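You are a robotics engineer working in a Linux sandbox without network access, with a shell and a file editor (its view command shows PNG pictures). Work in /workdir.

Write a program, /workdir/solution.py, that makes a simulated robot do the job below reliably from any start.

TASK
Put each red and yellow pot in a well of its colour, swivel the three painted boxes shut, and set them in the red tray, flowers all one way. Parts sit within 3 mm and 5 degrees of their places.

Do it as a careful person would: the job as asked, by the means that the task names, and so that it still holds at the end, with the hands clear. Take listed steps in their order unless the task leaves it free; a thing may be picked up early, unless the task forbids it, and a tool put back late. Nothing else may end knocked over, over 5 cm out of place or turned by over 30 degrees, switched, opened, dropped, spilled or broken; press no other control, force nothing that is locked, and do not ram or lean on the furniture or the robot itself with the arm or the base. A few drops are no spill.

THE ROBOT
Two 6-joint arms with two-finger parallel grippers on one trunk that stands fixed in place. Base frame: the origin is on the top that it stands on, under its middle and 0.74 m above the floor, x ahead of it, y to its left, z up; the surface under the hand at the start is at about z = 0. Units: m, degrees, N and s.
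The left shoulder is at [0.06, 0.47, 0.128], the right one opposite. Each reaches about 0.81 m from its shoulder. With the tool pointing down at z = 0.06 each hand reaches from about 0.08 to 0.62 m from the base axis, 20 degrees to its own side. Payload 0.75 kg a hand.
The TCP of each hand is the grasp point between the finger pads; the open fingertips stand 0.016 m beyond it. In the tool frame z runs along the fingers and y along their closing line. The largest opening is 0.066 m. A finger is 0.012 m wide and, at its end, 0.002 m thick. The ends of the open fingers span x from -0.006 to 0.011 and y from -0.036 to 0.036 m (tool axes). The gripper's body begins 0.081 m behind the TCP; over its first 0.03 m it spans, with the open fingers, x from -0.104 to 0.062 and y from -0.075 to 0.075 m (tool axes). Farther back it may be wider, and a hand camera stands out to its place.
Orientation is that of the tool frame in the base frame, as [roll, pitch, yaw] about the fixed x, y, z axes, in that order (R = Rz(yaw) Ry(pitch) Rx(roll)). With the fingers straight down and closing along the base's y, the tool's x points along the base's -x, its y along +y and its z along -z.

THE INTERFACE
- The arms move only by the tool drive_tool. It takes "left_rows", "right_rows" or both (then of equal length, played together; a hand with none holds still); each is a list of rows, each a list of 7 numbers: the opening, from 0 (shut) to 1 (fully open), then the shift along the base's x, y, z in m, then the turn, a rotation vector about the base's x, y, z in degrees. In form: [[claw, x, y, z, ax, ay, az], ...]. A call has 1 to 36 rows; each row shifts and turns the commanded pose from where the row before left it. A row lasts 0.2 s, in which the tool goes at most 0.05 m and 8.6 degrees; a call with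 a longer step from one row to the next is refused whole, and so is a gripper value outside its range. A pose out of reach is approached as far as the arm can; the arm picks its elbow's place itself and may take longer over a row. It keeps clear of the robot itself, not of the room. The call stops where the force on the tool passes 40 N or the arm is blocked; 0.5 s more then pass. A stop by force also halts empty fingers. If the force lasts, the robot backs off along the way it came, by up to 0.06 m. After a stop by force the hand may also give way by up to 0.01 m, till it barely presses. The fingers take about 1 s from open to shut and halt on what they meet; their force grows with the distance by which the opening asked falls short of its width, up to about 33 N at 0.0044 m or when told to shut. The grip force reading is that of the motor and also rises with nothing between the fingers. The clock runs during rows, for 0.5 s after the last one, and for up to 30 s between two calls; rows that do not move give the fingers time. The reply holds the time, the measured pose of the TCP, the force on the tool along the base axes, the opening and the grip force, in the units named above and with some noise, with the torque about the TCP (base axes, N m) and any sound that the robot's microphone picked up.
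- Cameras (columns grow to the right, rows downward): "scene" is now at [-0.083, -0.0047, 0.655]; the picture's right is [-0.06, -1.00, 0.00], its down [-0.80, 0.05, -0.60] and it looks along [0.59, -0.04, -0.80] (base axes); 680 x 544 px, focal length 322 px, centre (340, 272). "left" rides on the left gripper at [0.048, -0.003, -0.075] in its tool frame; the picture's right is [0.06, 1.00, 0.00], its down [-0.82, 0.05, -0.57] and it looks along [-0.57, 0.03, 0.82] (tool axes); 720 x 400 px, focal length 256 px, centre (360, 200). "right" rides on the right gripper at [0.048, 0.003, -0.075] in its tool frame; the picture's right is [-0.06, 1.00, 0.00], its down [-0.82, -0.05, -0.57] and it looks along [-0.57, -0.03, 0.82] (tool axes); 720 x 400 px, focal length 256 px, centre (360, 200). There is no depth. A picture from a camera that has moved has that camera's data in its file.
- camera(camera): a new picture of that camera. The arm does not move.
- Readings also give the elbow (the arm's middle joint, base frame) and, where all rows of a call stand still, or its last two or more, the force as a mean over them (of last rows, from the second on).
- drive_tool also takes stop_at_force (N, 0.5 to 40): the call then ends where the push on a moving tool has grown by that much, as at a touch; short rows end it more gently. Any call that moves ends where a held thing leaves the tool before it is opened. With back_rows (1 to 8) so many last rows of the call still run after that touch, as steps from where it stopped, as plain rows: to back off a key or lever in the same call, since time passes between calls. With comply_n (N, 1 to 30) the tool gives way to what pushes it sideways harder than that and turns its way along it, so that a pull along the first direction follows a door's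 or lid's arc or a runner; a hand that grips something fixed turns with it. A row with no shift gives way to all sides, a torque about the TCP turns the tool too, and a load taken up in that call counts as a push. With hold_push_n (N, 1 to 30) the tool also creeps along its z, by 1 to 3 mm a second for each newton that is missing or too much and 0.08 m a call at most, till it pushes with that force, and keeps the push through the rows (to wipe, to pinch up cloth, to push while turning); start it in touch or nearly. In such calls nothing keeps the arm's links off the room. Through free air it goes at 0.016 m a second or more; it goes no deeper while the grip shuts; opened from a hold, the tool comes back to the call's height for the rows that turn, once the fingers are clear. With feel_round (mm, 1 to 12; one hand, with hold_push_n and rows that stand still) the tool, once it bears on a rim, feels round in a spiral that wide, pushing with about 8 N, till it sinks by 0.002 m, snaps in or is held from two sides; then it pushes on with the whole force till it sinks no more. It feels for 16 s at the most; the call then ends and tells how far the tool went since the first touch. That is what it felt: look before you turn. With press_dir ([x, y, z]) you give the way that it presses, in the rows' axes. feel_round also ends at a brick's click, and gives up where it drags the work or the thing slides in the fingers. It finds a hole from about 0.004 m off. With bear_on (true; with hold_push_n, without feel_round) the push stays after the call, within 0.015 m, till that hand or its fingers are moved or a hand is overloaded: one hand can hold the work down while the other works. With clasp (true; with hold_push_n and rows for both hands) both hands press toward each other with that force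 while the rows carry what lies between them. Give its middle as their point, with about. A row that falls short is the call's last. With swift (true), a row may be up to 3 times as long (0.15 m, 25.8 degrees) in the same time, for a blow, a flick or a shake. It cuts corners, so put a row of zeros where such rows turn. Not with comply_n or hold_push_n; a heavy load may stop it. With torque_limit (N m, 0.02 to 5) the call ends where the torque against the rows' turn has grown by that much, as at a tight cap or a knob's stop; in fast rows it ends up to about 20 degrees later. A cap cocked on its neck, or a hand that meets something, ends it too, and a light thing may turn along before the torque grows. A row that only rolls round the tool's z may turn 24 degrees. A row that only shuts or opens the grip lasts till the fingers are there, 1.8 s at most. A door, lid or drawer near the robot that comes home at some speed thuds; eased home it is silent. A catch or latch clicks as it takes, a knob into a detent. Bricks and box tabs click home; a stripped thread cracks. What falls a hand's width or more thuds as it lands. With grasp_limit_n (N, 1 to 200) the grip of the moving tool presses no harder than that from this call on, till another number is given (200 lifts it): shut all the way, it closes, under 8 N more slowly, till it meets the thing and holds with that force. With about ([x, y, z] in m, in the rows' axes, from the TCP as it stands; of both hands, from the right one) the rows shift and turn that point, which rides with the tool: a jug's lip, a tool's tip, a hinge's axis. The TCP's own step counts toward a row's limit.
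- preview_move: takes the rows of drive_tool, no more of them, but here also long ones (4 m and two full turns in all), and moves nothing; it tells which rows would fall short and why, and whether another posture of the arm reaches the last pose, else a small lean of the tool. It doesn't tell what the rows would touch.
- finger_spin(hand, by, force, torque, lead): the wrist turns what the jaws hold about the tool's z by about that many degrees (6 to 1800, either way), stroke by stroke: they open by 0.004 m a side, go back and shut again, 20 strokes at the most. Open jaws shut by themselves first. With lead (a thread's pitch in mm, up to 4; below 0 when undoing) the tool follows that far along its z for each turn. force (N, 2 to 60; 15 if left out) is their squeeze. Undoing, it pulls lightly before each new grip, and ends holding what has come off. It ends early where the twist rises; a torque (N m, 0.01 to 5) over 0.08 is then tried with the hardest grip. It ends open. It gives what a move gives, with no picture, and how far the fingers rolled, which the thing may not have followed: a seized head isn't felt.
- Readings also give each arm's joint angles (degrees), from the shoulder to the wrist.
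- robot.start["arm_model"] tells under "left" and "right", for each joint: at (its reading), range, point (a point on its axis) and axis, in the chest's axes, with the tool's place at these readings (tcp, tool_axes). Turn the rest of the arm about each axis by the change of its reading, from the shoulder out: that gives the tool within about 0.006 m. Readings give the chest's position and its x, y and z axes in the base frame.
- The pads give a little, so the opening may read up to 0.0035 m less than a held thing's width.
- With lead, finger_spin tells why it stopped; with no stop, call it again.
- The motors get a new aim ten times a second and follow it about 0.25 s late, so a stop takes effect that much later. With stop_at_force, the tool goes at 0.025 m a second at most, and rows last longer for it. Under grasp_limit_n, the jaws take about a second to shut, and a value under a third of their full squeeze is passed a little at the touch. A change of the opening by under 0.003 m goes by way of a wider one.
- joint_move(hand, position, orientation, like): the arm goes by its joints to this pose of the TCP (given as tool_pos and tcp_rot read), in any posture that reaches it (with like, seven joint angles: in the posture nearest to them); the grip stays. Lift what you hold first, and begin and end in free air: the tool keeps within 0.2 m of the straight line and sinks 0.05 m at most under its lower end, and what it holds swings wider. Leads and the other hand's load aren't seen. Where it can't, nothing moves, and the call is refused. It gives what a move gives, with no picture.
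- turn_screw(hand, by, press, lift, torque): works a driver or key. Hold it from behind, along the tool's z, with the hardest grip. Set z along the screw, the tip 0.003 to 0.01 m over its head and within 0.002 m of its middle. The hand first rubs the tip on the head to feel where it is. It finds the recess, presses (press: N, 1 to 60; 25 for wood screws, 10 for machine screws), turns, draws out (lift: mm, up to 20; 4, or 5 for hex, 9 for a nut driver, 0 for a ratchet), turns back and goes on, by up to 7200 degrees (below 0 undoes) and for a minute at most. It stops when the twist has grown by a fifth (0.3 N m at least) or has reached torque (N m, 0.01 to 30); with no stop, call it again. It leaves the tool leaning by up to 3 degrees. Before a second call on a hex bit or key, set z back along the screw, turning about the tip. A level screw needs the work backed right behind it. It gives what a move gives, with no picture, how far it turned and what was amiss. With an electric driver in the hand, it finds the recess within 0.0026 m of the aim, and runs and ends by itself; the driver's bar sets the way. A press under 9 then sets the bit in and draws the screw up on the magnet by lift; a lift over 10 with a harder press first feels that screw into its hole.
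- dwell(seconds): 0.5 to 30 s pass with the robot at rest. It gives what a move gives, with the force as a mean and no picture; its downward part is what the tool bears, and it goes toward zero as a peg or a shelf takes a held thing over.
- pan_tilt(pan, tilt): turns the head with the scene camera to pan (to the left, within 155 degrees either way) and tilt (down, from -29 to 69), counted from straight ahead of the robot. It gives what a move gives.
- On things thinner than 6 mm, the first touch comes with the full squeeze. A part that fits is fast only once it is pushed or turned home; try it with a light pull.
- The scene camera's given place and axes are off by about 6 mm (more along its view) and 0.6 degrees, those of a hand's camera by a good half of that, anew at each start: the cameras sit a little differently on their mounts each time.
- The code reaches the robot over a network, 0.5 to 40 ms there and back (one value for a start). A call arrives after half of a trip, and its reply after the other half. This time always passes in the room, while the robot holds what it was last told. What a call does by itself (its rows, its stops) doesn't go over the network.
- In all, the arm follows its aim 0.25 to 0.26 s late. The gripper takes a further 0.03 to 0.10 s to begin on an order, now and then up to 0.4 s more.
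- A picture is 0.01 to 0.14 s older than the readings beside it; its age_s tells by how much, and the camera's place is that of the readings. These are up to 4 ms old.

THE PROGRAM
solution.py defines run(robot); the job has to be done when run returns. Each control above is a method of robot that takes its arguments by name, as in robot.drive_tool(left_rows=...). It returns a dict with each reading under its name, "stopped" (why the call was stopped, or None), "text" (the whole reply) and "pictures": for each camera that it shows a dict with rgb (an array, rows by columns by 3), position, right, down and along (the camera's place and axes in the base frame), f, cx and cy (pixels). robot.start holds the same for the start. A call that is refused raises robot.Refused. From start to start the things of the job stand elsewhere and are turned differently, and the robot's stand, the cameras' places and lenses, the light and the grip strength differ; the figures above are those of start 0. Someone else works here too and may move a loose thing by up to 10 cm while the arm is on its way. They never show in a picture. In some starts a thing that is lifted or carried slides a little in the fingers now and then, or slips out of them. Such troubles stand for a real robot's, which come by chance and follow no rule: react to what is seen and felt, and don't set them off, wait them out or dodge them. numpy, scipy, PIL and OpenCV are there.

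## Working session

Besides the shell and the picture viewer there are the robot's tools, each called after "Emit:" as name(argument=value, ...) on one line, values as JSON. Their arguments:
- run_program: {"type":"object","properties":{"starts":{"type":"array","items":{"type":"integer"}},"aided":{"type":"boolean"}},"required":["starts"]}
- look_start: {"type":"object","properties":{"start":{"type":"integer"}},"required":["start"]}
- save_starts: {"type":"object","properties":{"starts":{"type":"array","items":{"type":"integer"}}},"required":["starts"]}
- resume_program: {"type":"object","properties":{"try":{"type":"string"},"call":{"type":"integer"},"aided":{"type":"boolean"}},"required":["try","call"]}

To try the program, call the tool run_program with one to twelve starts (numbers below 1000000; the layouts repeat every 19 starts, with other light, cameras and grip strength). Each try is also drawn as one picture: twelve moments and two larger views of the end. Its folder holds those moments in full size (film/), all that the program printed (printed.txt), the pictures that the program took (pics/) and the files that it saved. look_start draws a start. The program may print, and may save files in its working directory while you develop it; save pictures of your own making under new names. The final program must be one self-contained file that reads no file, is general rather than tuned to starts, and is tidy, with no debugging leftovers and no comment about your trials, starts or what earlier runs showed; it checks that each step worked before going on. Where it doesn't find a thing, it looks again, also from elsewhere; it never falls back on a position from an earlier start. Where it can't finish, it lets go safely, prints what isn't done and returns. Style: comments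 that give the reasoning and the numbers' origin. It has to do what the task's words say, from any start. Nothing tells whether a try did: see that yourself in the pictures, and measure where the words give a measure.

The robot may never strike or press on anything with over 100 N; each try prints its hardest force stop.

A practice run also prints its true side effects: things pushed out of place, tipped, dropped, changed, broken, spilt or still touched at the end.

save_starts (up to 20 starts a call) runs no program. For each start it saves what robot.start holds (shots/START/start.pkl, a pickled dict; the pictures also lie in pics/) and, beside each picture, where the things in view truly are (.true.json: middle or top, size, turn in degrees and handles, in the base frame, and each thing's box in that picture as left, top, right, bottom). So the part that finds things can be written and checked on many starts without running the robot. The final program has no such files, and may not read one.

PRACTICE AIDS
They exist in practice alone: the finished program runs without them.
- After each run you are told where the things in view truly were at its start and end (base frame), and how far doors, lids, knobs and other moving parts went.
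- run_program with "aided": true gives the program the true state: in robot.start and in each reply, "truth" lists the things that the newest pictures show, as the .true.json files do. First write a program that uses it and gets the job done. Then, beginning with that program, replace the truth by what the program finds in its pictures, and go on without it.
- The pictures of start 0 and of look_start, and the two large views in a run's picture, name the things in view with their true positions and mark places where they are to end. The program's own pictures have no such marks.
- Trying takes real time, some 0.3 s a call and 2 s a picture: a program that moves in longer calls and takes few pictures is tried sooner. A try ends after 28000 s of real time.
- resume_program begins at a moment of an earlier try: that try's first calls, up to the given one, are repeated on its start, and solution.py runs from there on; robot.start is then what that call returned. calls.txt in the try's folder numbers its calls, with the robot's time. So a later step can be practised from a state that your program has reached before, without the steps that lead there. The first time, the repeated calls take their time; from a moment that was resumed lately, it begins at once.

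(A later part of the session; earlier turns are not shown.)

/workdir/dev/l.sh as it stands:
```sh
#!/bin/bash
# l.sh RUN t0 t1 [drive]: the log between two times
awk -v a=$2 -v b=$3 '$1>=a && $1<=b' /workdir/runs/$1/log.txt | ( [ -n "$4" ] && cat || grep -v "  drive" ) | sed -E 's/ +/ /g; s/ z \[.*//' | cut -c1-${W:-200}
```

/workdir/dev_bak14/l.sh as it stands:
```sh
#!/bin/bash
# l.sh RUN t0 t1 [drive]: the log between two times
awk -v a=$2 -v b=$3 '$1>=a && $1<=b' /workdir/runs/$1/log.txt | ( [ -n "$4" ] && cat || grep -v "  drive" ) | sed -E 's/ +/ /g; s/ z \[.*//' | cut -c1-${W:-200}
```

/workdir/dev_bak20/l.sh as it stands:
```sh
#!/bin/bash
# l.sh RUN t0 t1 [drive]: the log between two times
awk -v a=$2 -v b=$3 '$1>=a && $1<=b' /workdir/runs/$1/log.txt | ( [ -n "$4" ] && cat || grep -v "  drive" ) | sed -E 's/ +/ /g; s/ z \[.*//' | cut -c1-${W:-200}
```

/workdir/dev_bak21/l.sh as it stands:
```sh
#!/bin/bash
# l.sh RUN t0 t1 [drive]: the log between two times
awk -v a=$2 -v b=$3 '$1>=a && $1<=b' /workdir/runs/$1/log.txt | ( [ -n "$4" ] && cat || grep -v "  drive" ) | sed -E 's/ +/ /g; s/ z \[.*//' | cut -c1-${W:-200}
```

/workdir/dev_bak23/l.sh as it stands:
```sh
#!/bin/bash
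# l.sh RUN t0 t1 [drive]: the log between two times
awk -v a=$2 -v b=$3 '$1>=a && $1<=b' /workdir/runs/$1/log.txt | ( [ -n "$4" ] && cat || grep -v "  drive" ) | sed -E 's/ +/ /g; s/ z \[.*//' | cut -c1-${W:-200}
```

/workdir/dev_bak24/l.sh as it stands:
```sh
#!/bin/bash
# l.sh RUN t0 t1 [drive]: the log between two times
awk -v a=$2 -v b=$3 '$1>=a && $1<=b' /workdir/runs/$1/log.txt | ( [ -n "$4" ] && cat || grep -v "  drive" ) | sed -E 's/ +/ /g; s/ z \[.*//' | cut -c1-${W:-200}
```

```bash
cd /workdir/dev; W=210 ./l.sh 027_start2003 500 680 d | cut -c1-210 | head -150
```

```text
 502 drive 25 [1.5 2.3 4.7] [ 0.4 0.6 -0.1 -0.4 -0.5 0.5] sag [-0.5 0.3 -0.1 0.2 -0.4 -0.4]
 502 fit #94 box share 0.99 n 113 [263.6 6.3 31.6 0.9 -1.1 0.1 -0.1 0.4 0.4 0.2]
 502 offset [3.1 4.2 0.9] -1.0
 503 drive 4 [ 1.7 1.4 -0.7] [ 0.2 0.1 -0.2 0.1 0.1 -0.1] sag [-0.1 0.7 -0.2 -0.1 -0.8 -0. ]
 503 fit #95 box share 0.97 n 111 [262. 4. 31.5 1. 0.2 0.2 -0.1 0.2 0.2 0.2]
 505 drive 1 [ 0.4 -0.6 0.3] [0. 0. 0. 0. 0.2 0.1] sag [-0.1 0.7 -0.2 -0. -0.7 -0. ]
 506 drive 3 [ 2.2 -0.7 -0.2] [ 0.2 -0.2 0.4 0. -0. -0. ] sag [-0.1 0.7 -0.2 -0. -0.7 0. ]
 506 fit #96 box share 0.92 n 97 [262.1 3.9 31.2 1.2 -0.1 0.2 -0.2 0.1 0.1 0.1]
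 507 drive 1 [ 0.7 -1.3 -0.3] [ 0. 0. -0.1 -0. 0.5 0.1] sag [-0. 0.7 -0.1 -0. -0.7 0. ]
 509 gripped box 0.0468 [ 0.1 -1.3 -0.6] [-13.8 0. 13.5]
 509 travel left [387.4 83.3 67.1] yaw 18 room 0.016
 516 drive 31 [-1.3 2.3 -6.4] [-0. -0.7 -0.1 0.2 -0.4 -0.1] sag [-0. 0.7 -0.1 -0. -0.5 0. ]
 516 fit #97 hold box share 0.32 n 31 [-0.2 0.2 -0.1 -0.1 0.5 0.1 0.6]
 516 fit #97 tray share 0.54 n 100 [389.9 156.4 17.5 0. 0.1 0.1 -0.1 0.2 0.4 0. ]
 516 offset [-1.4 0.3 -0.3] -0.0
 518 drive 4 [ 1.1 -2.3 4.9] [-0. 0.3 0.4 -0.1 -0.1 -0.1] sag [-0. 0.1 -0.2 0.1 -0.8 -0.1]
 518 fit #98 hold box share 0.71 n 68 [-0. 0.9 0.1 -0.4 0.1 0.7 1.3]
 518 fit #98 tray share 0.78 n 71 [390.2 156. 17.5 0. -0.5 -0. 0.2 0.2 0.3 0.1]
 520 drive 1 [ 0.8 -0.1 0.4] [ 0. 0.1 -0.1 0. 0.3 0.1] sag [-0. 0.2 -0. 0.1 -0.8 -0.1]
 521 drive 1 [0.3 0.3 0. ] [ 0. 0. -0. 0.1 -0. 0.1] sag [-0. 0.3 -0.1 0.1 -0.8 -0.1]
 526 dip [ 0. 0.4 0. 0.1 -0.4 0.1] 1.1
 526 dipped [-0.4 1.3 12.6]
 526 fit #99 hold box share 0.85 n 82 [ 0. 0.1 0. 0. -0.2 0.1 1.4]
 526 corners [12.7 13. 12.9 12.7]
 526 ON RIM
 528 drive 3 [-0.1 -0.1 -2.8] [-0. -0.1 -0.3 0. 0.5 -0.2] sag [-0. 0.3 -0.1 0.2 -0.8 -0.1]
 529 drive 1 [-0.5 -0.3 2.3] [-0. 0.3 -0.1 -0. 0. -0.2] sag [-0. 0.3 -0.1 0.2 -0.8 -0.1]
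 529 fit #100 hold box share 0.76 n 73 [-0. 0. -0. -0.2 0.1 -0. 1.4]
 529 fit #100 tray-L share 0.77 n 76 [390.3 154.7 17.7 0. 4.1 -0. 0. 0.2 0.6 0.1]
 531 drive 2 [-0.5 1. 1.2] [ 0. 0.3 -0.4 -0.1 0. 0.1] sag [-0. 0.4 -0.1 0.2 -0.7 -0.2]
 532 drive 1 [ 0.8 -1. 0.5] [-0. -0. 0.2 0. 0.2 0. ] sag [-0. 0.5 -0.3 0.1 -0.7 -0.1]
 533 drive 1 [ 0.3 -0.4 -0.5] [-0. 0. -0.2 0. 0.3 -0. ] sag [-0. 0.5 -0.2 0.1 -0.7 -0.1]
 534 drive 1 [-0.1 0.1 -0.2] [ 0. -0. -0. -0. -0. 0.] sag [-0. 0.5 -0.3 0.1 -0.6 -0.1]
 540 dip [-0. 0.2 -0.2 0. -0. -0. ] 1.2
 540 dipped [-0.6 1.3 16.1]
 540 fit #101 hold box share 0.85 n 82 [ 0. 0. 0. 0.2 -0.2 0. 1.4]
 540 corners [16.3 16.6 16.2 15.8]
 540 ON RIM
 541 drive 2 [-0.1 -0. -3.3] [ 0. -0.4 0.1 -0.1 0.1 -0. ] sag [-0. 0.5 -0.3 0.1 -0.6 -0.1]
 542 drive 1 [0.7 0.3 0.7] [ 0.1 0.2 -0.2 0. 0.2 0.1] sag [-0. 0.5 -0.3 0.1 -0.6 -0.1]
 542 fit #102 hold box share 0.85 n 82 [-0. -0. -0. 0. 0. 0. 1.4]
 542 fit #102 tray share 0.67 n 65 [390.5 155.7 17.5 0. -3.7 -0.1 0.4 0.1 0.3 0.1]
 544 drive 1 [-0.5 -0.4 -0.8] [-0. -0.1 0.1 -0.1 -0.1 -0.1] sag [-0. 0.6 -0.3 0.2 -0.5 -0.1]
 545 drive 1 [ 0.8 0.1 -0.2] [ 0. -0.1 0.1 0.2 0. 0. ] sag [-0. 0.5 -0.3 0.1 -0.5 -0.2]
 546 drive 1 [-1.2 1.3 0.3] [-0. 0.1 -0.1 -0. -0.4 0. ] sag [-0. 0.5 -0.3 0.2 -0.5 -0.2]
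 547 drive 1 [-0.2 0.3 0. ] [-0. -0. 0.1 0.1 -0.1 -0. ] sag [-0. 0.5 -0.3 0.2 -0.6 -0.1]
 552 dip [-0. 0.3 0.1 0. -0.4 0.1] 1.0
 552 dipped [ 0.6 1. 12.6]
 552 fit #103 hold box share 0.83 n 80 [-0. 0. -0. -0. -0.2 -0. 1.4]
 552 corners [16.3 16.6 16.8 16.5]
 552 ON RIM
 554 drive 3 [-0.6 -0.8 -3.4] [-0.2 -0.2 -0.2 0.1 0.5 -0.2] sag [-0. 0.5 -0.3 0.2 -0.7 -0.1]
 555 drive 1 [-0.7 0.2 1.5] [-0. 0.3 -0.2 -0.1 0. 0.1] sag [-0. 0.5 -0.3 0.2 -0.7 -0.1]
 555 fit #104 hold box share 0.79 n 76 [-0. 0. 0.1 -0.2 -0. 0. 1.4]
 555 fit #104 tray share 0.78 n 75 [390.3 155.6 17.5 0. -0.2 0.1 0.2 0.1 0.3 0.1]
 557 drive 1 [ 0.5 -0.1 0. ] [ 0. 0. -0. 0.1 0.1 -0.2] sag [-0. 0.6 -0.4 0.2 -0.7 -0.1]
 558 drive 1 [-0.5 0.2 -0.2] [-0. -0. 0. -0. -0.1 -0.1] sag [-0. 0.6 -0.4 0.2 -0.6 -0.2]
 559 drive 1 [ 0.4 -0.5 0.1] [-0. 0. -0.1 -0. 0.2 -0. ] sag [-0. 0.6 -0.4 0.2 -0.7 -0.2]
 560 drive 1 [ 0.3 -0.4 0. ] [-0. 0. -0.1 -0. 0.2 -0. ] sag [-0. 0.6 -0.4 0.2 -0.6 -0.2]
 566 dip [-0. 0.7 -0.3 0. 0.5 -0. ] 1.3
 566 dipped [-1. 0.1 12.6]
 566 fit #105 hold box share 0.81 n 78 [ 0. -0. -0.1 0.1 -0. -0. 1.4]
 566 corners [16.3 16. 16.3 16.6]
 566 ON RIM
 567 drive 3 [-0.2 -0.3 -5. ] [-0. -0.7 0.3 -0. -0.1 -0.2] sag [-0. 0.6 -0.4 0.2 -0.5 -0.2]
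 568 drive 1 [-0.6 0.5 0.8] [-0. 0.1 -0.1 -0.1 -0.1 -0.1] sag [-0. 0.6 -0.4 0.2 -0.5 -0.2]
 568 fit #106 hold box share 0.83 n 80 [ 0. -0. 0. 0. 0. -0. 1.4]
 568 fit #106 tray-L share 0.72 n 69 [390.4 154.6 17.8 0. 3. -0. -0. 0.2 0.6 0.1]
 570 drive 1 [-0.6 0.1 0.1] [-0. -0. 0.1 -0. -0.2 -0.1] sag [-0. 0.7 -0.4 0.2 -0.6 -0.3]
 571 drive 1 [ 0.9 -0.3 0.2] [ 0. -0. 0.1 0.1 0.1 0. ] sag [-0.1 0.7 -0.4 0.2 -0.7 -0.3]
 572 drive 1 [-0.2 0.5 -0.4] [ 0. 0. -0.2 0. 0.1 0. ] sag [-0. 0.7 -0.4 0.2 -0.6 -0.3]
 578 dip [ 0. 0. 0. -0. -0.3 0. ] 1.1
 578 dipped [-0.5 2. 15.4]
 578 fit #107 hold box share 0.88 n 84 [-0. -0.2 -0.6 0.1 0.5 -0.2 1.5]
 578 corners [20. 19.2 19.1 19.9]
 578 ON RIM
 579 drive 2 [-1.5 -0.6 -4.2] [-0.2 -0.3 -0.3 0.1 0.3 -0.1] sag [-0. 0.7 -0.4 0.2 -0.6 -0.3]
 580 drive 1 [-2.9 0.3 0.2] [-0.2 0.3 -0.4 -0.1 -0.1 0.2] sag [-0. 0.7 -0.4 0.2 -0.6 -0.3]
 580 fit #108 hold box share 0.86 n 83 [ 0. 0.1 0.6 0.2 -0.4 0.2 1.4]
 580 fit #108 tray share 0.73 n 99 [390.6 154.6 17.8 0. -0.1 -0. -0.1 0.2 0.4 0. ]
 582 drive 1 [-1.5 -0.3 -0.3] [-0.1 0.1 -0.2 -0.2 0.1 -0.1] sag [-0.1 0.8 -0.6 0.2 -0.6 -0.2]
 583 drive 1 [-1.3 -0.3 0.1] [ 0. -0. 0. -0.4 -0.2 0.1] sag [-0.1 0.8 -0.6 0.1 -0.6 -0.3]
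 584 drive 1 [-1.2 -0.3 0.1] [-0.1 0.1 -0.1 -0.1 -0.1 -0. ] sag [-0.1 0.8 -0.6 -0. -0.7 -0.2]
 585 drive 1 [ 1.1 -0.2 0.2] [-0. 0. 0. 0.3 0.2 -0.4] sag [-0.1 0.8 -0.7 -0.1 -0.7 -0.2]
 590 dip [-0. 0.1 -0. 0. -0. -0.2] 1.1
 590 dipped [-1.4 0.2 15.2]
 590 fit #109 hold box share 0.84 n 81 [ 0.1 -0.1 -0.1 0.1 1.2 -0. 1.3]
 590 corners [18.9 19.7 19.2 18.5]
 590 ON RIM
 592 drive 2 [-0.6 2.6 -4.2] [ 0.1 -0.2 -0.5 0.2 0.1 -0.1] sag [-0.2 0.8 -0.6 0. -0.6 -0.4]
 592 TROUBLE the box does not enter its pocket 
 592 travel left [273.6 11.8 38.4] yaw -148 room 0.016
 599 drive 30 [-0.9 0.5 -5. ] [-0. -0. -1. -0.1 1.2 0.1] sag [-0.2 0.8 -0.6 0. -0.6 -0.4]
 599 fit #110 hold box share 0.84 n 81 [-0. -0.1 0.1 0.1 0. 0.1 1.3]
 601 drive 2 [0.5 0.3 4.3] [ 0.1 0.6 -0.3 -0.1 0.1 0.2] sag [-0.2 0.8 -1.4 -0. 0.3 -0.3]
 602 drive 3 [ 0.5 -0.1 8.7] [ 0. 0.8 0.3 0. -0.8 0. ] sag [-0.2 1. -1.6 -0.1 0.4 -0.2]
 602 lowered [ 0.5 -0.1 7.7]
 602 travel left [239.5 7.9 38.5] yaw -148 room 0.016
 604 drive 4 [-0.2 -0.4 -1.5] [-0. -0. -0.2 -0.1 0.4 0.2] sag [-0.2 1. -1.6 -0.1 0.4 -0.2]
 604 fit #111 hold box share 0.82 n 80 [-0. 0. 0. 0.1 -0. 0.1 1.4]
 606 drive 2 [-0.1 -1. 2.8] [-0. 0.3 0.1 -0. -0.1 -0.1] sag [-0.2 1. -1.6 -0.1 0.5 -0.2]
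 607 drive 3 [ 0.2 -1. 8.4] [-0. 0.7 0.4 0. -0.7 -0. ] sag [-0.2 1.1 -1.6 -0.1 0.5 -0.2]
 607 lowered [ 0.2 -1. 7.4]
 607 travel left [223.5 39.9 38.5] yaw -148 room 0.016
 609 drive 4 [-0.1 -0.7 -2.4] [ 0. -0.3 0.1 -0.1 0.2 0.2] sag [-0.2 1.1 -1.6 -0.1 0.5 -0.2]
 609 fit #112 hold box share 0.84 n 82 [ 0. 0.1 -0.2 0.3 -0.2 0. 1.4]
 611 drive 2 [ 0.5 -0.6 2.4] [ 0.1 0. 0.5 -0.1 -0.6 0.2] sag [-0.2 1. -1.6 -0.1 0.6 -0.1]
 612 drive 3 [ 0.9 -0.8 8.2] [ 0. 0.8 0.4 0. -0.8 0. ] sag [-0.1 1. -1.4 -0.2 0.4 -0.1]
 612 lowered [ 0.9 -0.8 7.2]
 612 travel left [241.9 1.2 38.3] yaw -178 room 0.016
 615 drive 7 [-0.5 0.8 2.8] [-0. 0.5 -0.3 0. -0.1 -0.2] sag [-0.1 1. -1.4 -0.2 0.4 -0.1]
 615 fit #113 hold box share 0.79 n 77 [ 0. 0.1 0.1 0.1 -0.3 0.1 1.5]
 616 drive 2 [ 0.3 0. -0.5] [ 0.1 -0.1 0.2 -0.1 -0.1 0.2] sag [-0.2 1.4 -1.6 -0.2 0.3 -0.3]
 618 drive 2 [ 1.1 -0.9 8.5] [ 0. 0.7 0.4 0. -0.7 0. ] sag [-0.1 1.3 -1.6 -0.2 0.3 -0.2]
 618 lowered [ 1.1 -0.9 7.5]
 619 drive 4 [-11.1 -7.5 8.7] [-1.3 0.8 0.4 -0.6 -0.2 -0.1] sag [-0.1 1.3 -1.6 -0.2 0.3 -0.2]
 619 lowered [-11.1 -7.5 7.7]
 622 drive 4 [-0.2 -0.6 -3.7] [-0. -0.6 0.3 -0. -0.1 0. ] sag [-0.1 1.3 -1.6 -0.2 0.3 -0.2]
 622 travel left [260. 470.2 250. ] yaw -0 room 0.016
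 630 drive 32 [-0.4 3.1 3.9] [ 0.2 -0. 0.8 0.6 -0.8 0.4] sag [-0.1 1.3 -1.6 -0.2 0.3 -0.2]
 630 SURVEY #114 cpu 96 b(391,156,-162,l1RYST|1.00 0.94) b(371,221,-162,l-0RYST|1.00 0.81) b(228,-1,1,l0RYS|1.00 0.91) t(391,156,18|0.00 0.00)
 630 STEP look_over left 
 630 travel left [374.4 150.3 130. ] yaw 18 room 0.016
 635 drive 14 [-2.8 -2.4 -0.6] [-0.5 -0.3 0.4 0. -0.5 -0.3] sag [ 0.1 1.3 -0.9 0.3 -0.4 0.1]
 635 fit #115 tray share 0.64 n 265 [389.8 156.5 17.7 0. -6.8 0.2 0.2 0.4 0.4 0. ]
 635 offset [-1.3 0.1 6.8] -0.0
 635 fit #115 box share 0.96 n 91 [ 390.3 155.8 -162.3 0.8 -0.7 -0.2 0.1 1.1 2.1 0.7]
 635 seat check [0.6 0.7 1. 0.9] [-0.3 0.2 0.8] share 0.96 lid 0.8
 635 fit #115 box share 0.95 n 73 [ 370.7 220.7 -162.3 -0. -2.3 0.6 -0.2 0.9 1.4 0.7]
 635 seat check [2.3 1.5 1.3 2.1] [ 0. -1.1 1.8] share 0.95 lid -0.0
 635 travel left [260. 470.2 250. ] yaw -0 room 0.016
 639 drive 14 [-0.4 -0.5 0.4] [-0. 0.2 -0.1 -0.1 0.1 -0.3] sag [-0.3 1. -0.6 0.3 -0.8 -0.1]
 639 SURVEY #116 cpu 99 b(391,156,-162,l1RYST|1.00 0.94) b(371,221,-162,l-0RYST|1.00 0.81) b(228,-1,1,l0RYS|1.00 0.90) t(391,156,18|0.00 0.00)
 639 STEP seat left box (228,-1)->(412,91) merit 0.95 grip x-14 z18 yaw 0 lean 0 open 63
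 639 travel left [214. -0.8 74. ] yaw 1 room 0.016
 647 drive 21 [-1.1 0.1 -2.3] [-0.2 -0. -0.4 0.3 0.5 -0.1] sag [-0.4 1.2 -0.7 0.2 -0.7 -0.3]
 647 fit #117 box share 0.81 n 92 [229.5 2. 1.5 0.3 -7. 0.1 0.2 0.3 0.3 0.3]
 647 offset [1.7 2.6 2.2] 1.0
 648 drive 3 [-0.3 -0.6 -0.5] [-0. -0.3 0.4 0. -0.3 -0.3] sag [-0.6 1.2 -1.1 0.5 -0.3 -0.4]
 648 fit #118 box share 0.84 n 95 [228.4 0.1 1.9 0.4 -0.2 0. 0.2 0.1 0.2 0.2]
 650 drive 3 [ 0.3 -0.6 -0.9] [ 0.1 -0.4 0.5 -0.1 -0.4 -0. ] sag [-0.6 1.1 -0.9 0.5 -0.4 -0.5]
 650 fit #119 box share 0.80 n 84 [228.9 0.1 1.9 0.4 -0.2 0.1 0.3 0.1 0.1 0.2]
 652 gripped box 0.0473 [-0.1 0.6 -1.1] [-14.2 -0. 12.8]
 652 travel left [437. 99.2 66.7] yaw -162 room 0.016
 659 drive 29 [ 0.7 3. -5. ] [ 0.5 -0. -0.9 -0.6 0.7 0.2] sag [-0.5 1. -0.7 0.4 -0.6 -0.5]
 659 fit #120 hold box share 0.80 n 74 [ 0.3 -0. -0.4 0.2 0.2 0.2 0.5]
 659 fit #120 tray share 0.92 n 158 [390.9 153.6 18.2 0. -0.2 -0.1 0.4 0.3 0.6 0. ]
 659 offset [-0.5 -2.4 -0. ] 0.0
 661 drive 4 [-0.1 0. 2.7] [ 0.1 0.4 -0.2 -0.3 0. 0.3] sag [-0.1 1. -1.5 -0.1 0. -0.4]
 661 fit #121 hold box share 0.89 n 85 [-0.1 0.2 0.2 0.4 -0. -0.1 0.3]
```

View /workdir/v/a.png

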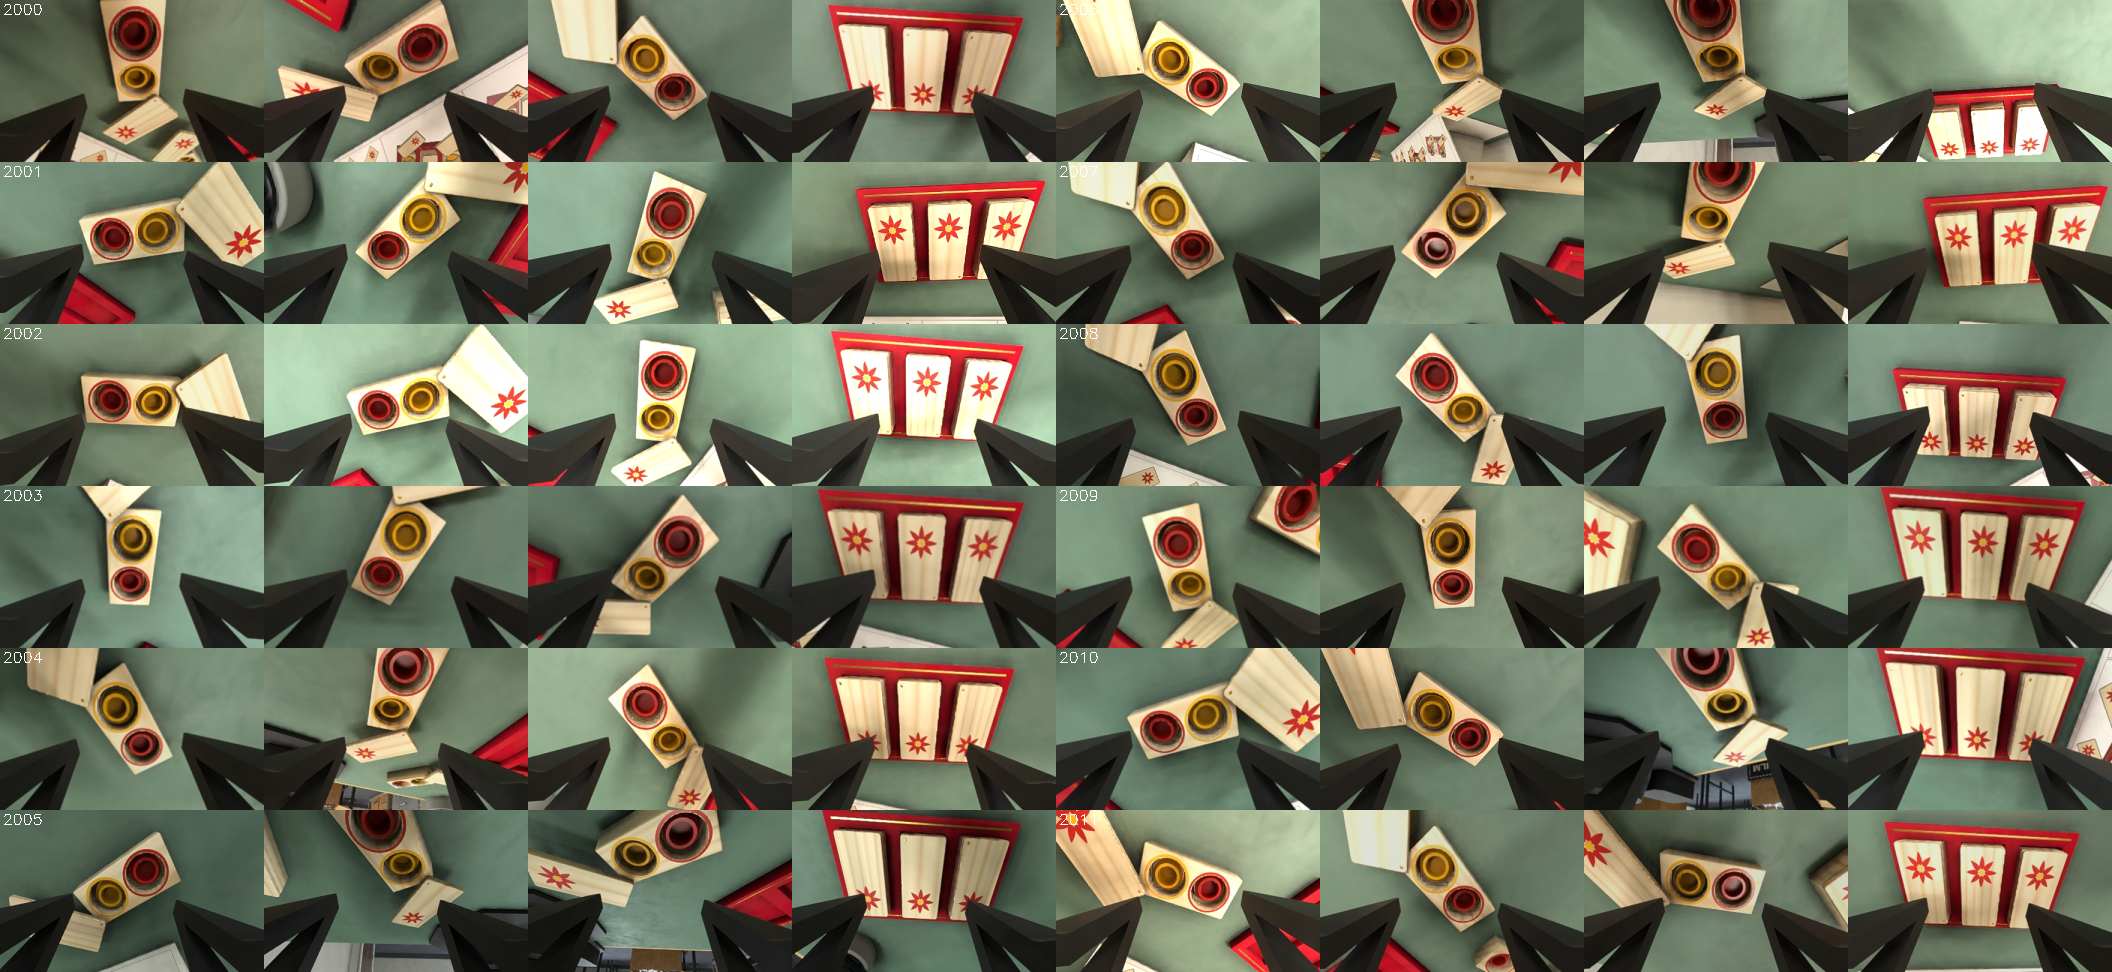

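```bash
cd /workdir/dev; wc -l *.py; cat build.sh; cat arm.py
```

```text
   345 arm.py
     9 c.py
    17 col.py
    54 debug.py
    46 exp_base.py
    23 exp_flip.py
    18 exp_nut.py
    25 fric.py
    24 geo.py
    69 hand.py
     1 head.py
   245 job.py
    43 kin.py
    29 lab.py
    10 labshow.py
    10 lib.py
    11 m.py
   270 plan.py
    60 shapes.py
   133 survey.py
    28 t_all.py
    12 t_all2.py
    26 t_cal.py
     5 t_cal0.py
    13 t_cls.py
    50 t_dims.py
    18 t_droop.py
    67 t_fit.py
    25 t_glare.py
    18 t_hand.py
    10 t_lab.py
     6 t_m2.py
    13 t_mount.py
    34 t_moved.py
    12 t_moves.py
    39 t_plan.py
    21 t_pot.py
    25 t_seat.py
    12 t_seats.py
    12 t_show.py
    17 t_state.py
     9 t_stuck.py
    30 t_sur.py
    31 t_sys.py
     5 t_sys2.py
    12 t_x.py
    17 t_y.py
   177 table.py
   135 things.py
    46 tips.py
    19 top.py
    15 verify.py
   299 view.py
   428 work.py
  3128 total
#!/bin/bash
cd /workdir/dev
P="geo kin lab shapes view hand things survey arm table plan work job"
if [ "$1" = final ]; then ( cat top.py; for p in $P; do echo; echo; cat $p.py; done ) | grep -v '# DEV$' > ../solution.py
else ( cat top.py head.py debug.py; for p in $P; do echo; echo; cat $p.py; done ) > ../solution.py; fi
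python3 -m py_compile ../solution.py; wc -l ../solution.py
# ---- The arms ----

DOWN = np.diag([-1.0, 1.0, -1.0])       # the tool pointing down, its camera looking toward +x
FULL_OPENING = 0.066
HAND_LENGTH = 0.216                     # from the fingertips back to the wrist's centre, in the arm model
STRETCH = 0.606                         # from the shoulder to the wrist with the elbow straight, likewise

# A joint stays put until its aim is this far away: its friction over its stiffness, as the readings show it.
PLAY = np.radians([0.28, 0.52, 0.45, 0.12, 0.12, 0.22])
# Gravity bends the joints by so much for each metre that the wrist stands out from the shoulder, likewise.
DROOP = np.radians([0.0, 2.9, 0.7, 0.0, -0.8, 0.0])
# What the calibrated arm model leaves open of the hand's height and tilts: 0.7 mm and a third of a degree.
SCATTER = np.diag([0.0007, 0.006, 0.006]) ** 2
# Far from where it was calibrated, the model may be off by some 4 mm more in height.
NEW_POSTURE = np.diag(0.004 ** 2 * (np.arange(12) == 8))


class Trouble(Exception):
    """A step did not work out; the caller lets go safely and looks at the table afresh."""


def attitude(yaw, lean=0.0):
    """Tool rotation: the camera looks toward yaw, and the fingers lean that way from the vertical."""
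    return rz(yaw) @ turn([0.0, -lean, 0.0]) @ DOWN


def heading(R):
    """The yaw of a hand or a thing, read from its y axis, which stays level when a hand leans."""
    return np.arctan2(-R[0, 1], R[1, 1])


def raised(pose, by):
    return pose[0] + by * UP, pose[1]


class Arm:
    """One arm. Its poses are (point between the fingertips, tool rotation), corrected by what the camera taught."""

    def __init__(self, robot, side):
        self.robot, self.side = robot, side
        self.sign = 1.0 if side == "left" else -1.0
        self.chain = Chain(robot.start["arm_model"][side], np.array(robot.start["chest position"]))
        self.read(robot.start)
        self.claw = self.opening
        # The hand starts out commanded straight down, and hangs a little below that.
        p, R = self.chain.forward(self.q)
        self.aim = self.chain.inverse(p + 0.004 * UP, attitude(heading(R)) if R[2, 2] < -0.998 else R, self.q)
        self.sag = self.aim - self.q + self.droop(self.q)       # how far the joints rest from their aim, droop aside
        self.forget()
        view = View(robot.start["pictures"][side])
        self.optics = view.axes @ R
        self.mount = locate_mount(view, R.T @ (view.place - p), self.optics, self.opening)
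        self.load, self.hold = None, None       # the thing held, and its (R, t) from the fingertips in the tool's axes
        self.parked = False

    def forget(self):
        """Start afresh with what the hand's camera is to teach."""
        self.calibrated, self.setbacks = False, 0
        # Unknown errors of the readings: six joint zeros, then a shift and a turn in the tool's frame.
        # The task gives their effect: some millimetres and 2 to 6 degrees at the fingertips.
        self.error = np.zeros(12)
        self.doubt = np.diag(np.r_[np.radians([0.6, 0.6, 0.6, 2.5, 2.5, 3.0]), [0.002] * 3, [0.007] * 3] ** 2)
        # The arm's base turn and shift against the scene camera's map, which is itself off by 6 mm and 0.6 degrees.
        self.shift, self.map_doubt = np.zeros(3), np.diag([0.025, 0.008, 0.008]) ** 2

    def read(self, reply):
        """The tool's pose is read more finely than the joints, so they are worked out from it."""
        rough = np.radians(np.array(reply[self.side + "_joint angles"])[[0, 1, 3, 4, 5, 6]])
        R = Rotation.from_euler("xyz", reply[self.side + "_tcp_rot"], degrees=True).as_matrix()
        q = self.chain.inverse(np.array(reply[self.side + "_tool_pos"]), R, rough)
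        self.q = rough if q is None else q
        self.opening = reply[self.side + "_opening"]

    def pose(self):
        p, R = self.chain.forward(self.q + self.error[:6])
        return p + R @ (TIP + self.error[6:9]) + self.shift, R @ turn(self.error[9:])

    def solve(self, pose, near=None):
        """Joint readings for a pose, or None if it lies beyond the joints' ranges."""
        R = pose[1] @ turn(-self.error[9:])
        if near is None:
            bearing = self.polar(pose[0])[0]
            near = np.array([-self.sign * bearing, 0.3, 1.5, 0.0, 1.3, self.sign * wrap(heading(R) - bearing)])
        q = self.chain.inverse(pose[0] - self.shift - R @ (TIP + self.error[6:9]), R, near + self.error[:6])
        if q is None:
            return None
        q = q - self.error[:6]
        margin = np.radians([3, 3, 7, 3, 3, 3])         # a nearly straight elbow cannot be steered finely
        inside = ((q > self.chain.range[:, 0] + margin) & (q < self.chain.range[:, 1] - margin)).all()
        return q if inside and q[4] > 0.2 else None     # a straight wrist would have to flip over

    def angles(self, poses):
        """Joint readings along a way that starts where the arm is, or None."""
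        angles = [self.q]
        for pose in poses:
            angles.append(self.solve(pose, angles[-1]))
            if angles[-1] is None:
                return None
        return angles[1:]

    def polar(self, point):
        """Bearing and distance from the shoulder, seen from above."""
        d = point[..., :2] - self.chain.shoulder[:2]
        return np.arctan2(d[..., 1], d[..., 0]), np.linalg.norm(d, axis=-1)

    def stretch(self, tips, turns):
        """Distance from the shoulder to the wrist for these poses."""
        return np.linalg.norm(tips - self.shift - HAND_LENGTH * turns[..., 2] - self.chain.shoulder, axis=-1)

    def droop(self, q):
        p, R = self.chain.forward(q)
        return DROOP * self.polar(p + (TIP_Z - HAND_LENGTH) * R[:, 2])[1]

    def aim_for(self, q):
        """The aim under which the joints come to rest at q."""
        return q + self.sag - self.droop(q)

    def line(self, a, b, pace, bow=(0.0, 0.0)):
        """Poses from a to b, one for each row, easing in and out. The way runs round the shoulder (its middle
        shifted in bearing and radius by bow), and the wrist turns the way that its range allows."""
        ends = []
        for p, R in (a, b):
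            bearing, radius = self.polar(p)
            yaw = bearing + wrap(heading(R) - bearing)
            ends.append(np.r_[bearing, radius, p[2], yaw, rotvec(rz(-yaw) @ R @ DOWN)])
        change = ends[1] - ends[0]
        span = np.abs(change[:3]) + np.pi * np.abs(np.r_[bow, 0.0])
        length = np.linalg.norm(span * [max(ends[0][1], ends[1][1]), 1.0, 1.0])
        count = int(np.ceil(1.3 * max(length / pace, np.linalg.norm(change[3:]) / 0.135, 0.01)))
        even, poses = np.arange(1, count + 1) / count, []
        for s in even - 0.28 * np.sin(2 * np.pi * even) / (2 * np.pi):
            bearing, radius, z, yaw, *tilt = ends[0] + s * change
            bearing, radius = (bearing, radius) + np.sin(np.pi * s) * np.array(bow)
            flat = self.chain.shoulder[:2] + radius * np.array([np.cos(bearing), np.sin(bearing)])
            poses.append((np.r_[flat, z], rz(yaw) @ turn(tilt) @ DOWN))
        return poses

    def rows(self, aims):
        """drive_tool rows that lead the joints' aim through these angles; a row allows 0.05 m and 8.6 degrees."""
        rows, (p, R) = [], self.chain.forward(self.aim)
        for aim in aims:
            p2, R2 = self.chain.forward(aim)
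            shift, spin = p2 - p, np.degrees(rotvec(R2 @ R.T))
            parts = int(max(np.linalg.norm(shift) / 0.049, np.linalg.norm(spin) / 8.5)) + 1
            rows += [[float(v) for v in np.r_[min(self.claw / FULL_OPENING, 1.0), shift / parts, spin / parts]]] * parts
            p, R = p2, R2
        self.aim = aims[-1]
        return rows

    def send(self, rows):
        """Play the rows; raises Trouble if the arm is stopped or loses its load."""
        self.parked = False
        rows = dev_sabotage(self, rows)  # DEV
        for first in range(0, len(rows), 36):
            reply = self.robot.drive_tool(**{self.side + "_rows": rows[first:first + 36]})
            self.read(reply)
            stop = reply["stopped"] or ("out of reach" if "out of reach" in reply["text"] else None)
            if stop:
                self.aim = self.aim_for(self.q)     # the command ended somewhere unknown, close to where the arm is
                log("STOP", self.side, reply["text"][:400].replace("\n", " | "), self.opening)  # DEV
            if self.load and (stop or self.opening < 0.02):
                self.read(self.robot.dwell(seconds=1.0))        # time for empty fingers to shut
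                if not self.holding():
                    load, self.load = self.load, None
                    raise Trouble("the %s slipped out of the %s hand" % (load.name, self.side))
            if stop:
                raise Trouble("the %s arm was stopped: %s" % (self.side, stop))

    def holding(self):
        """The pads give by up to 3.5 mm; a wider reading means that the thing sits askew."""
        return -0.006 < self.opening - self.load.width < 0.003

    def jaws(self, opening):
        self.claw = opening
        self.send(self.rows([self.aim]))

    def drive(self, poses, free=True):
        """Go through the poses. Every joint's aim leads by its play, and is centred again at the end,
        so that the arm does not creep. A free move also shows how far the joints sag."""
        angles, aims, last, lead = self.angles(poses), [], self.q, np.zeros(6)
        if angles is None:
            raise Trouble("the %s arm cannot reach a pose" % self.side)
        for q in angles:
            moved = np.abs(q - last) > np.radians(0.04)
            lead = np.where(moved, PLAY * np.sign(q - last), lead)
            last = np.where(moved, q, last)
            aims.append(self.aim_for(last) + lead)
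        far = np.abs(last - self.q).max() > 0.2
        self.send(self.rows(aims + [aims[-1], aims[-1] - lead]))
        log("  drive %d" % len(poses), (self.pose()[0] - poses[-1][0]) * 1000, np.degrees(last - self.q), "sag", np.degrees(self.sag))  # DEV
        if free:
            # After a long way the miss is mostly a change of sag; after a short one it is mostly chance.
            self.sag = self.sag + (0.8 if far else 0.35) * np.clip(last - self.q, -0.03, 0.03)

    def go(self, pose, pace=0.02, free=True):
        self.drive(self.line(self.pose(), pose, pace), free)

    def trim(self, pose, tolerance):
        """Bring the fingertips within the tolerance of a pose close by. The big joints jump by 2 mm
        once they move at all, so the last millimetres are made by tilting the wrist."""
        for _ in range(4):
            tip, R = self.pose()
            miss, twist = pose[0] - tip, wrap(heading(pose[1]) - heading(R))
            miss[:2] += self.slope()[:2] * miss[2]       # as it will be after a dip to that height
            tilt = np.linalg.norm(rotvec(rz(twist) @ R @ pose[1].T))
            if abs(miss[2]) > 0.0022 or np.linalg.norm(miss[:2]) > 0.0035 or tilt > 0.025:
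                self.go(pose, 0.008)
            elif max(np.linalg.norm(miss[:2]), abs(twist) * BOX_HALF[0]) > tolerance:
                lever = HAND_LENGTH * R[:, 2]
                swing = np.cross(lever, miss * [1, 1, 0]) / HAND_LENGTH ** 2
                self.drive([(tip + np.cross(swing, lever), rz(twist) @ turn(swing) @ R)])
            else:
                break

    def slope(self):
        """The fingertips' way per metre of descent if the shoulder alone moves."""
        way = np.cross(self.chain.jacobian(self.q + self.error[:6])[3:, 1], self.pose()[0] - self.chain.shoulder)
        return way / -way[2]

    def dip(self, z):
        """Down to this height by the shoulder alone. A straight line strays by 2 mm, as the joints break loose
        one after another; the arc of one joint keeps true, unless a jerk shakes the wrist loose. So the arm
        first rests for four rows, and then sinks by half a millimetre a row."""
        step = (z - self.pose()[0][2]) / self.chain.jacobian(self.q + self.error[:6])[2, 1]
        goal = self.aim_for(self.q)[1] + np.sign(step) * PLAY[1] + step
        aims = np.tile(self.aim, (25, 1))
        aims[:, 1] += (goal - self.aim[1]) * np.clip(np.arange(-3, 22) / 20, 0.0, 1.0)
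        before = self.q  # DEV
        self.send(self.rows(aims))
        log("dip", np.degrees(self.q - before), "%.1f" % np.degrees(step))  # DEV

    def points(self):
        """The outside of the hand and of what it holds, from the fingertips in the tool's axes."""
        points = hand_points(max(self.opening, self.claw))
        if self.load:
            points = np.vstack([points, self.load.skin() @ self.hold[0].T + self.hold[1]])
        return points

    def see(self):
        """A picture with the fingers and their load blanked out. It also shows how the load sits."""
        tip, R = self.pose()
        picture = self.robot.camera(camera=self.side)["pictures"][self.side]
        view = View(picture, tip + R @ (self.mount - TIP), self.optics @ R.T)
        dev_picture(self, view, picture)  # DEV
        for side in (-1, 1):
            view.hide(view.pixel((finger_outline(self.opening, side) - self.mount) @ self.optics.T), 4)
        if self.load:
            self.follow_load(view)
            for solid in self.load.solids():
                pixels = view.pixel((solid @ self.hold[0].T + self.hold[1] + TIP - self.mount) @ self.optics.T)
                view.hide(pixels[hull(pixels)], 3)
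        return view

    def follow_load(self, view):
        """A held thing can slide along the pads and pivot between them, but hardly move otherwise."""
        def held(x):
            return turn(x[3:6]) @ self.hold[0], turn(x[3:6]) @ self.hold[1] + x[:3]

        def pose(x):
            R, t = held(x)
            return self.optics @ R, self.optics @ (t + TIP - self.mount), x[6]

        guess = np.r_[np.zeros(6), self.load.lid]
        spread = np.diag([0.004, 0.0008, 0.004, 0.06 if self.load.round else 0.012, 0.12, 0.01, 0.02]) ** 2
        # The wide search finds a load that has slid, but may also catch on the painted ring behind a pot.
        fits = [Fit(view, self.load.edges, pose, guess, spread, wide + (6, 4, 2.5, 2)) for wide in ((), (24, 16, 10))]
        fit = max(fits, key=lambda fit: fit.merit - fit.surprise)
        dev_fit("hold " + self.load.name, view, self.load.edges, pose, fit, fit.x * [1000, 1000, 1000, 57.3, 57.3, 57.3, 57.3])  # DEV
        if fit.share > 0.4:
            self.hold, self.load.lid = held(fit.x), fit.x[6]

    def measure(self, view, guesses, level, again=False):
        """The thing as this picture shows it near the best of the guesses, or None. If it stands level, its size
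        and slant in the picture also tell the hand's true height and tilt, which refines the arm's errors.
        When it is seen again, a few edges will do, and what they leave open stays as it was guessed."""
        tip, R = self.pose()
        effect = np.c_[self.chain.jacobian(self.q + self.error[:6]), block_diag(R, R)][2:5]

        def pose(x, z):
            """x holds the thing's x, y, yaw and lid, then the errors of the hand's height and tilts."""
            correction = turn([x[5], x[6], 0.0])
            axes = view.axes @ correction.T
            place = tip + x[4] * UP + correction @ (view.place - tip)
            return axes @ rz(x[2]), axes @ (np.r_[x[:2], z] - place), x[3]

        def attempt(thing, doubt):
            expected = effect @ doubt @ effect.T + SCATTER if level else np.diag([0.008, 0.12, 0.12]) ** 2
            spread = block_diag(np.diag([0.008, 0.008, thing.yaw_spread, 0.06]) ** 2, expected)
            guess = np.r_[thing.at[:2], thing.yaw, thing.lid, 0.0, 0.0, 0.0]
            fit = Fit(view, thing.edges, functools.partial(pose, z=thing.at[2]), guess, spread, (12, 8, 5, 3, 2))
            # What is less likely has to fit clearly better. A thing seen again is expected within about 2 mm.
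            handicap = thing.handicap + 0.12 * fit.sought * (doubt is not self.doubt)
            handicap += again * np.sum((fit.x[:2] - guesses[0].at[:2]) ** 2) / 0.002 ** 2
            return fit.merit - handicap, fit, thing, doubt, expected

        attempts = [attempt(thing, self.doubt) for thing in guesses]
        if level and max(fit.share for _, fit, *_ in attempts[:2]) < 0.88:
            attempts += [attempt(thing, self.doubt + NEW_POSTURE) for thing in guesses]
        _, fit, thing, doubt, expected = max(attempts, key=lambda entry: entry[0])
        # If only parallel edges have caught, the thing may lie anywhere along them: seek the edges that run across.
        variances, ways = np.linalg.eigh(fit.covariance[:2, :2])
        if not again and fit.found and variances[1] > 0.004 ** 2:
            places = [np.r_[fit.x[:2] + step * ways[:, 1], thing.at[2]] for step in np.arange(-0.024, 0.025, 0.004)]
            slid = [attempt(thing.moved(place, *fit.x[2:4]), doubt) for place in places]
            attempts += [entry for entry in slid if np.trace(entry[1].covariance[:2, :2]) < 0.0015 ** 2]
            _, fit, thing, doubt, expected = max(attempts, key=lambda entry: entry[0])
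            log("  slid")  # DEV
        dev_fit(thing.name + "-Q" * getattr(thing, "quarters", 0) + "-L" * (doubt is not self.doubt), view, thing.edges, functools.partial(pose, z=thing.at[2]), fit, np.r_[fit.x * [1000, 1000, 57.3, 57.3, 1000, 57.3, 57.3], np.sqrt(np.diag(fit.covariance))[:3] * [1000, 1000, 57.3]])  # DEV
        if fit.share < thing.least_share or fit.found < (8 if again else 15):
            return None
        # A Kalman step on the arm's errors. The larger the correction, the better the fit has to be.
        if level and not thing.round and fit.found >= 25 and fit.share > 0.65 + 20 * abs(fit.x[4]):
            gain = doubt @ effect.T @ np.linalg.inv(expected)
            self.error = self.error + gain @ fit.x[4:]
            self.doubt = doubt - gain @ (expected - fit.covariance[4:, 4:]) @ gain.T
            self.relocate(view)
        turned, at, lid = fit.pose
        seen = thing.moved(view.place + view.axes.T @ at, heading(view.axes.T @ turned), lid)
        seen.turn = view.axes.T @ turned
        seen.share = fit.share  # DEV
        return seen

    def relocate(self, view):
        """Give the view the camera's place according to what is now known of the arm."""
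        tip, R = self.pose()
        view.place, view.axes = tip + R @ (self.mount - TIP), self.optics @ R.T

    def register(self, view, seen, known):
        """Draw the arm's idea of the table toward the scene camera's, by a thing that both have seen,
        so that obstacles are where the map has them. Returns the thing seen, in the new terms."""
        effect = np.c_[np.cross(self.chain.axes[0], seen.at - self.chain.shoulder)[:2], np.eye(2)]
        self.map_doubt = self.map_doubt + np.diag([0.0, 0.002, 0.002]) ** 2     # the two maps differ in scale too
        expected, miss = effect @ self.map_doubt @ effect.T + np.eye(2) * 0.0025 ** 2, (known.at - seen.at)[:2]
        if miss @ np.linalg.solve(expected, miss) > 3.5 ** 2:                    # it has been moved meanwhile
            return seen
        gain = self.map_doubt @ effect.T @ np.linalg.inv(expected)
        change, place, axes = gain @ miss, view.place, view.axes
        self.error[0] += change[0]
        self.shift[:2] += change[1:]
        self.map_doubt = self.map_doubt - gain @ effect @ self.map_doubt
        self.relocate(view)
        swing = view.axes.T @ axes
        seen.at, seen.turn = view.place + swing @ (seen.at - place), swing @ seen.turn
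        seen.yaw = heading(seen.turn)
        return seen
```

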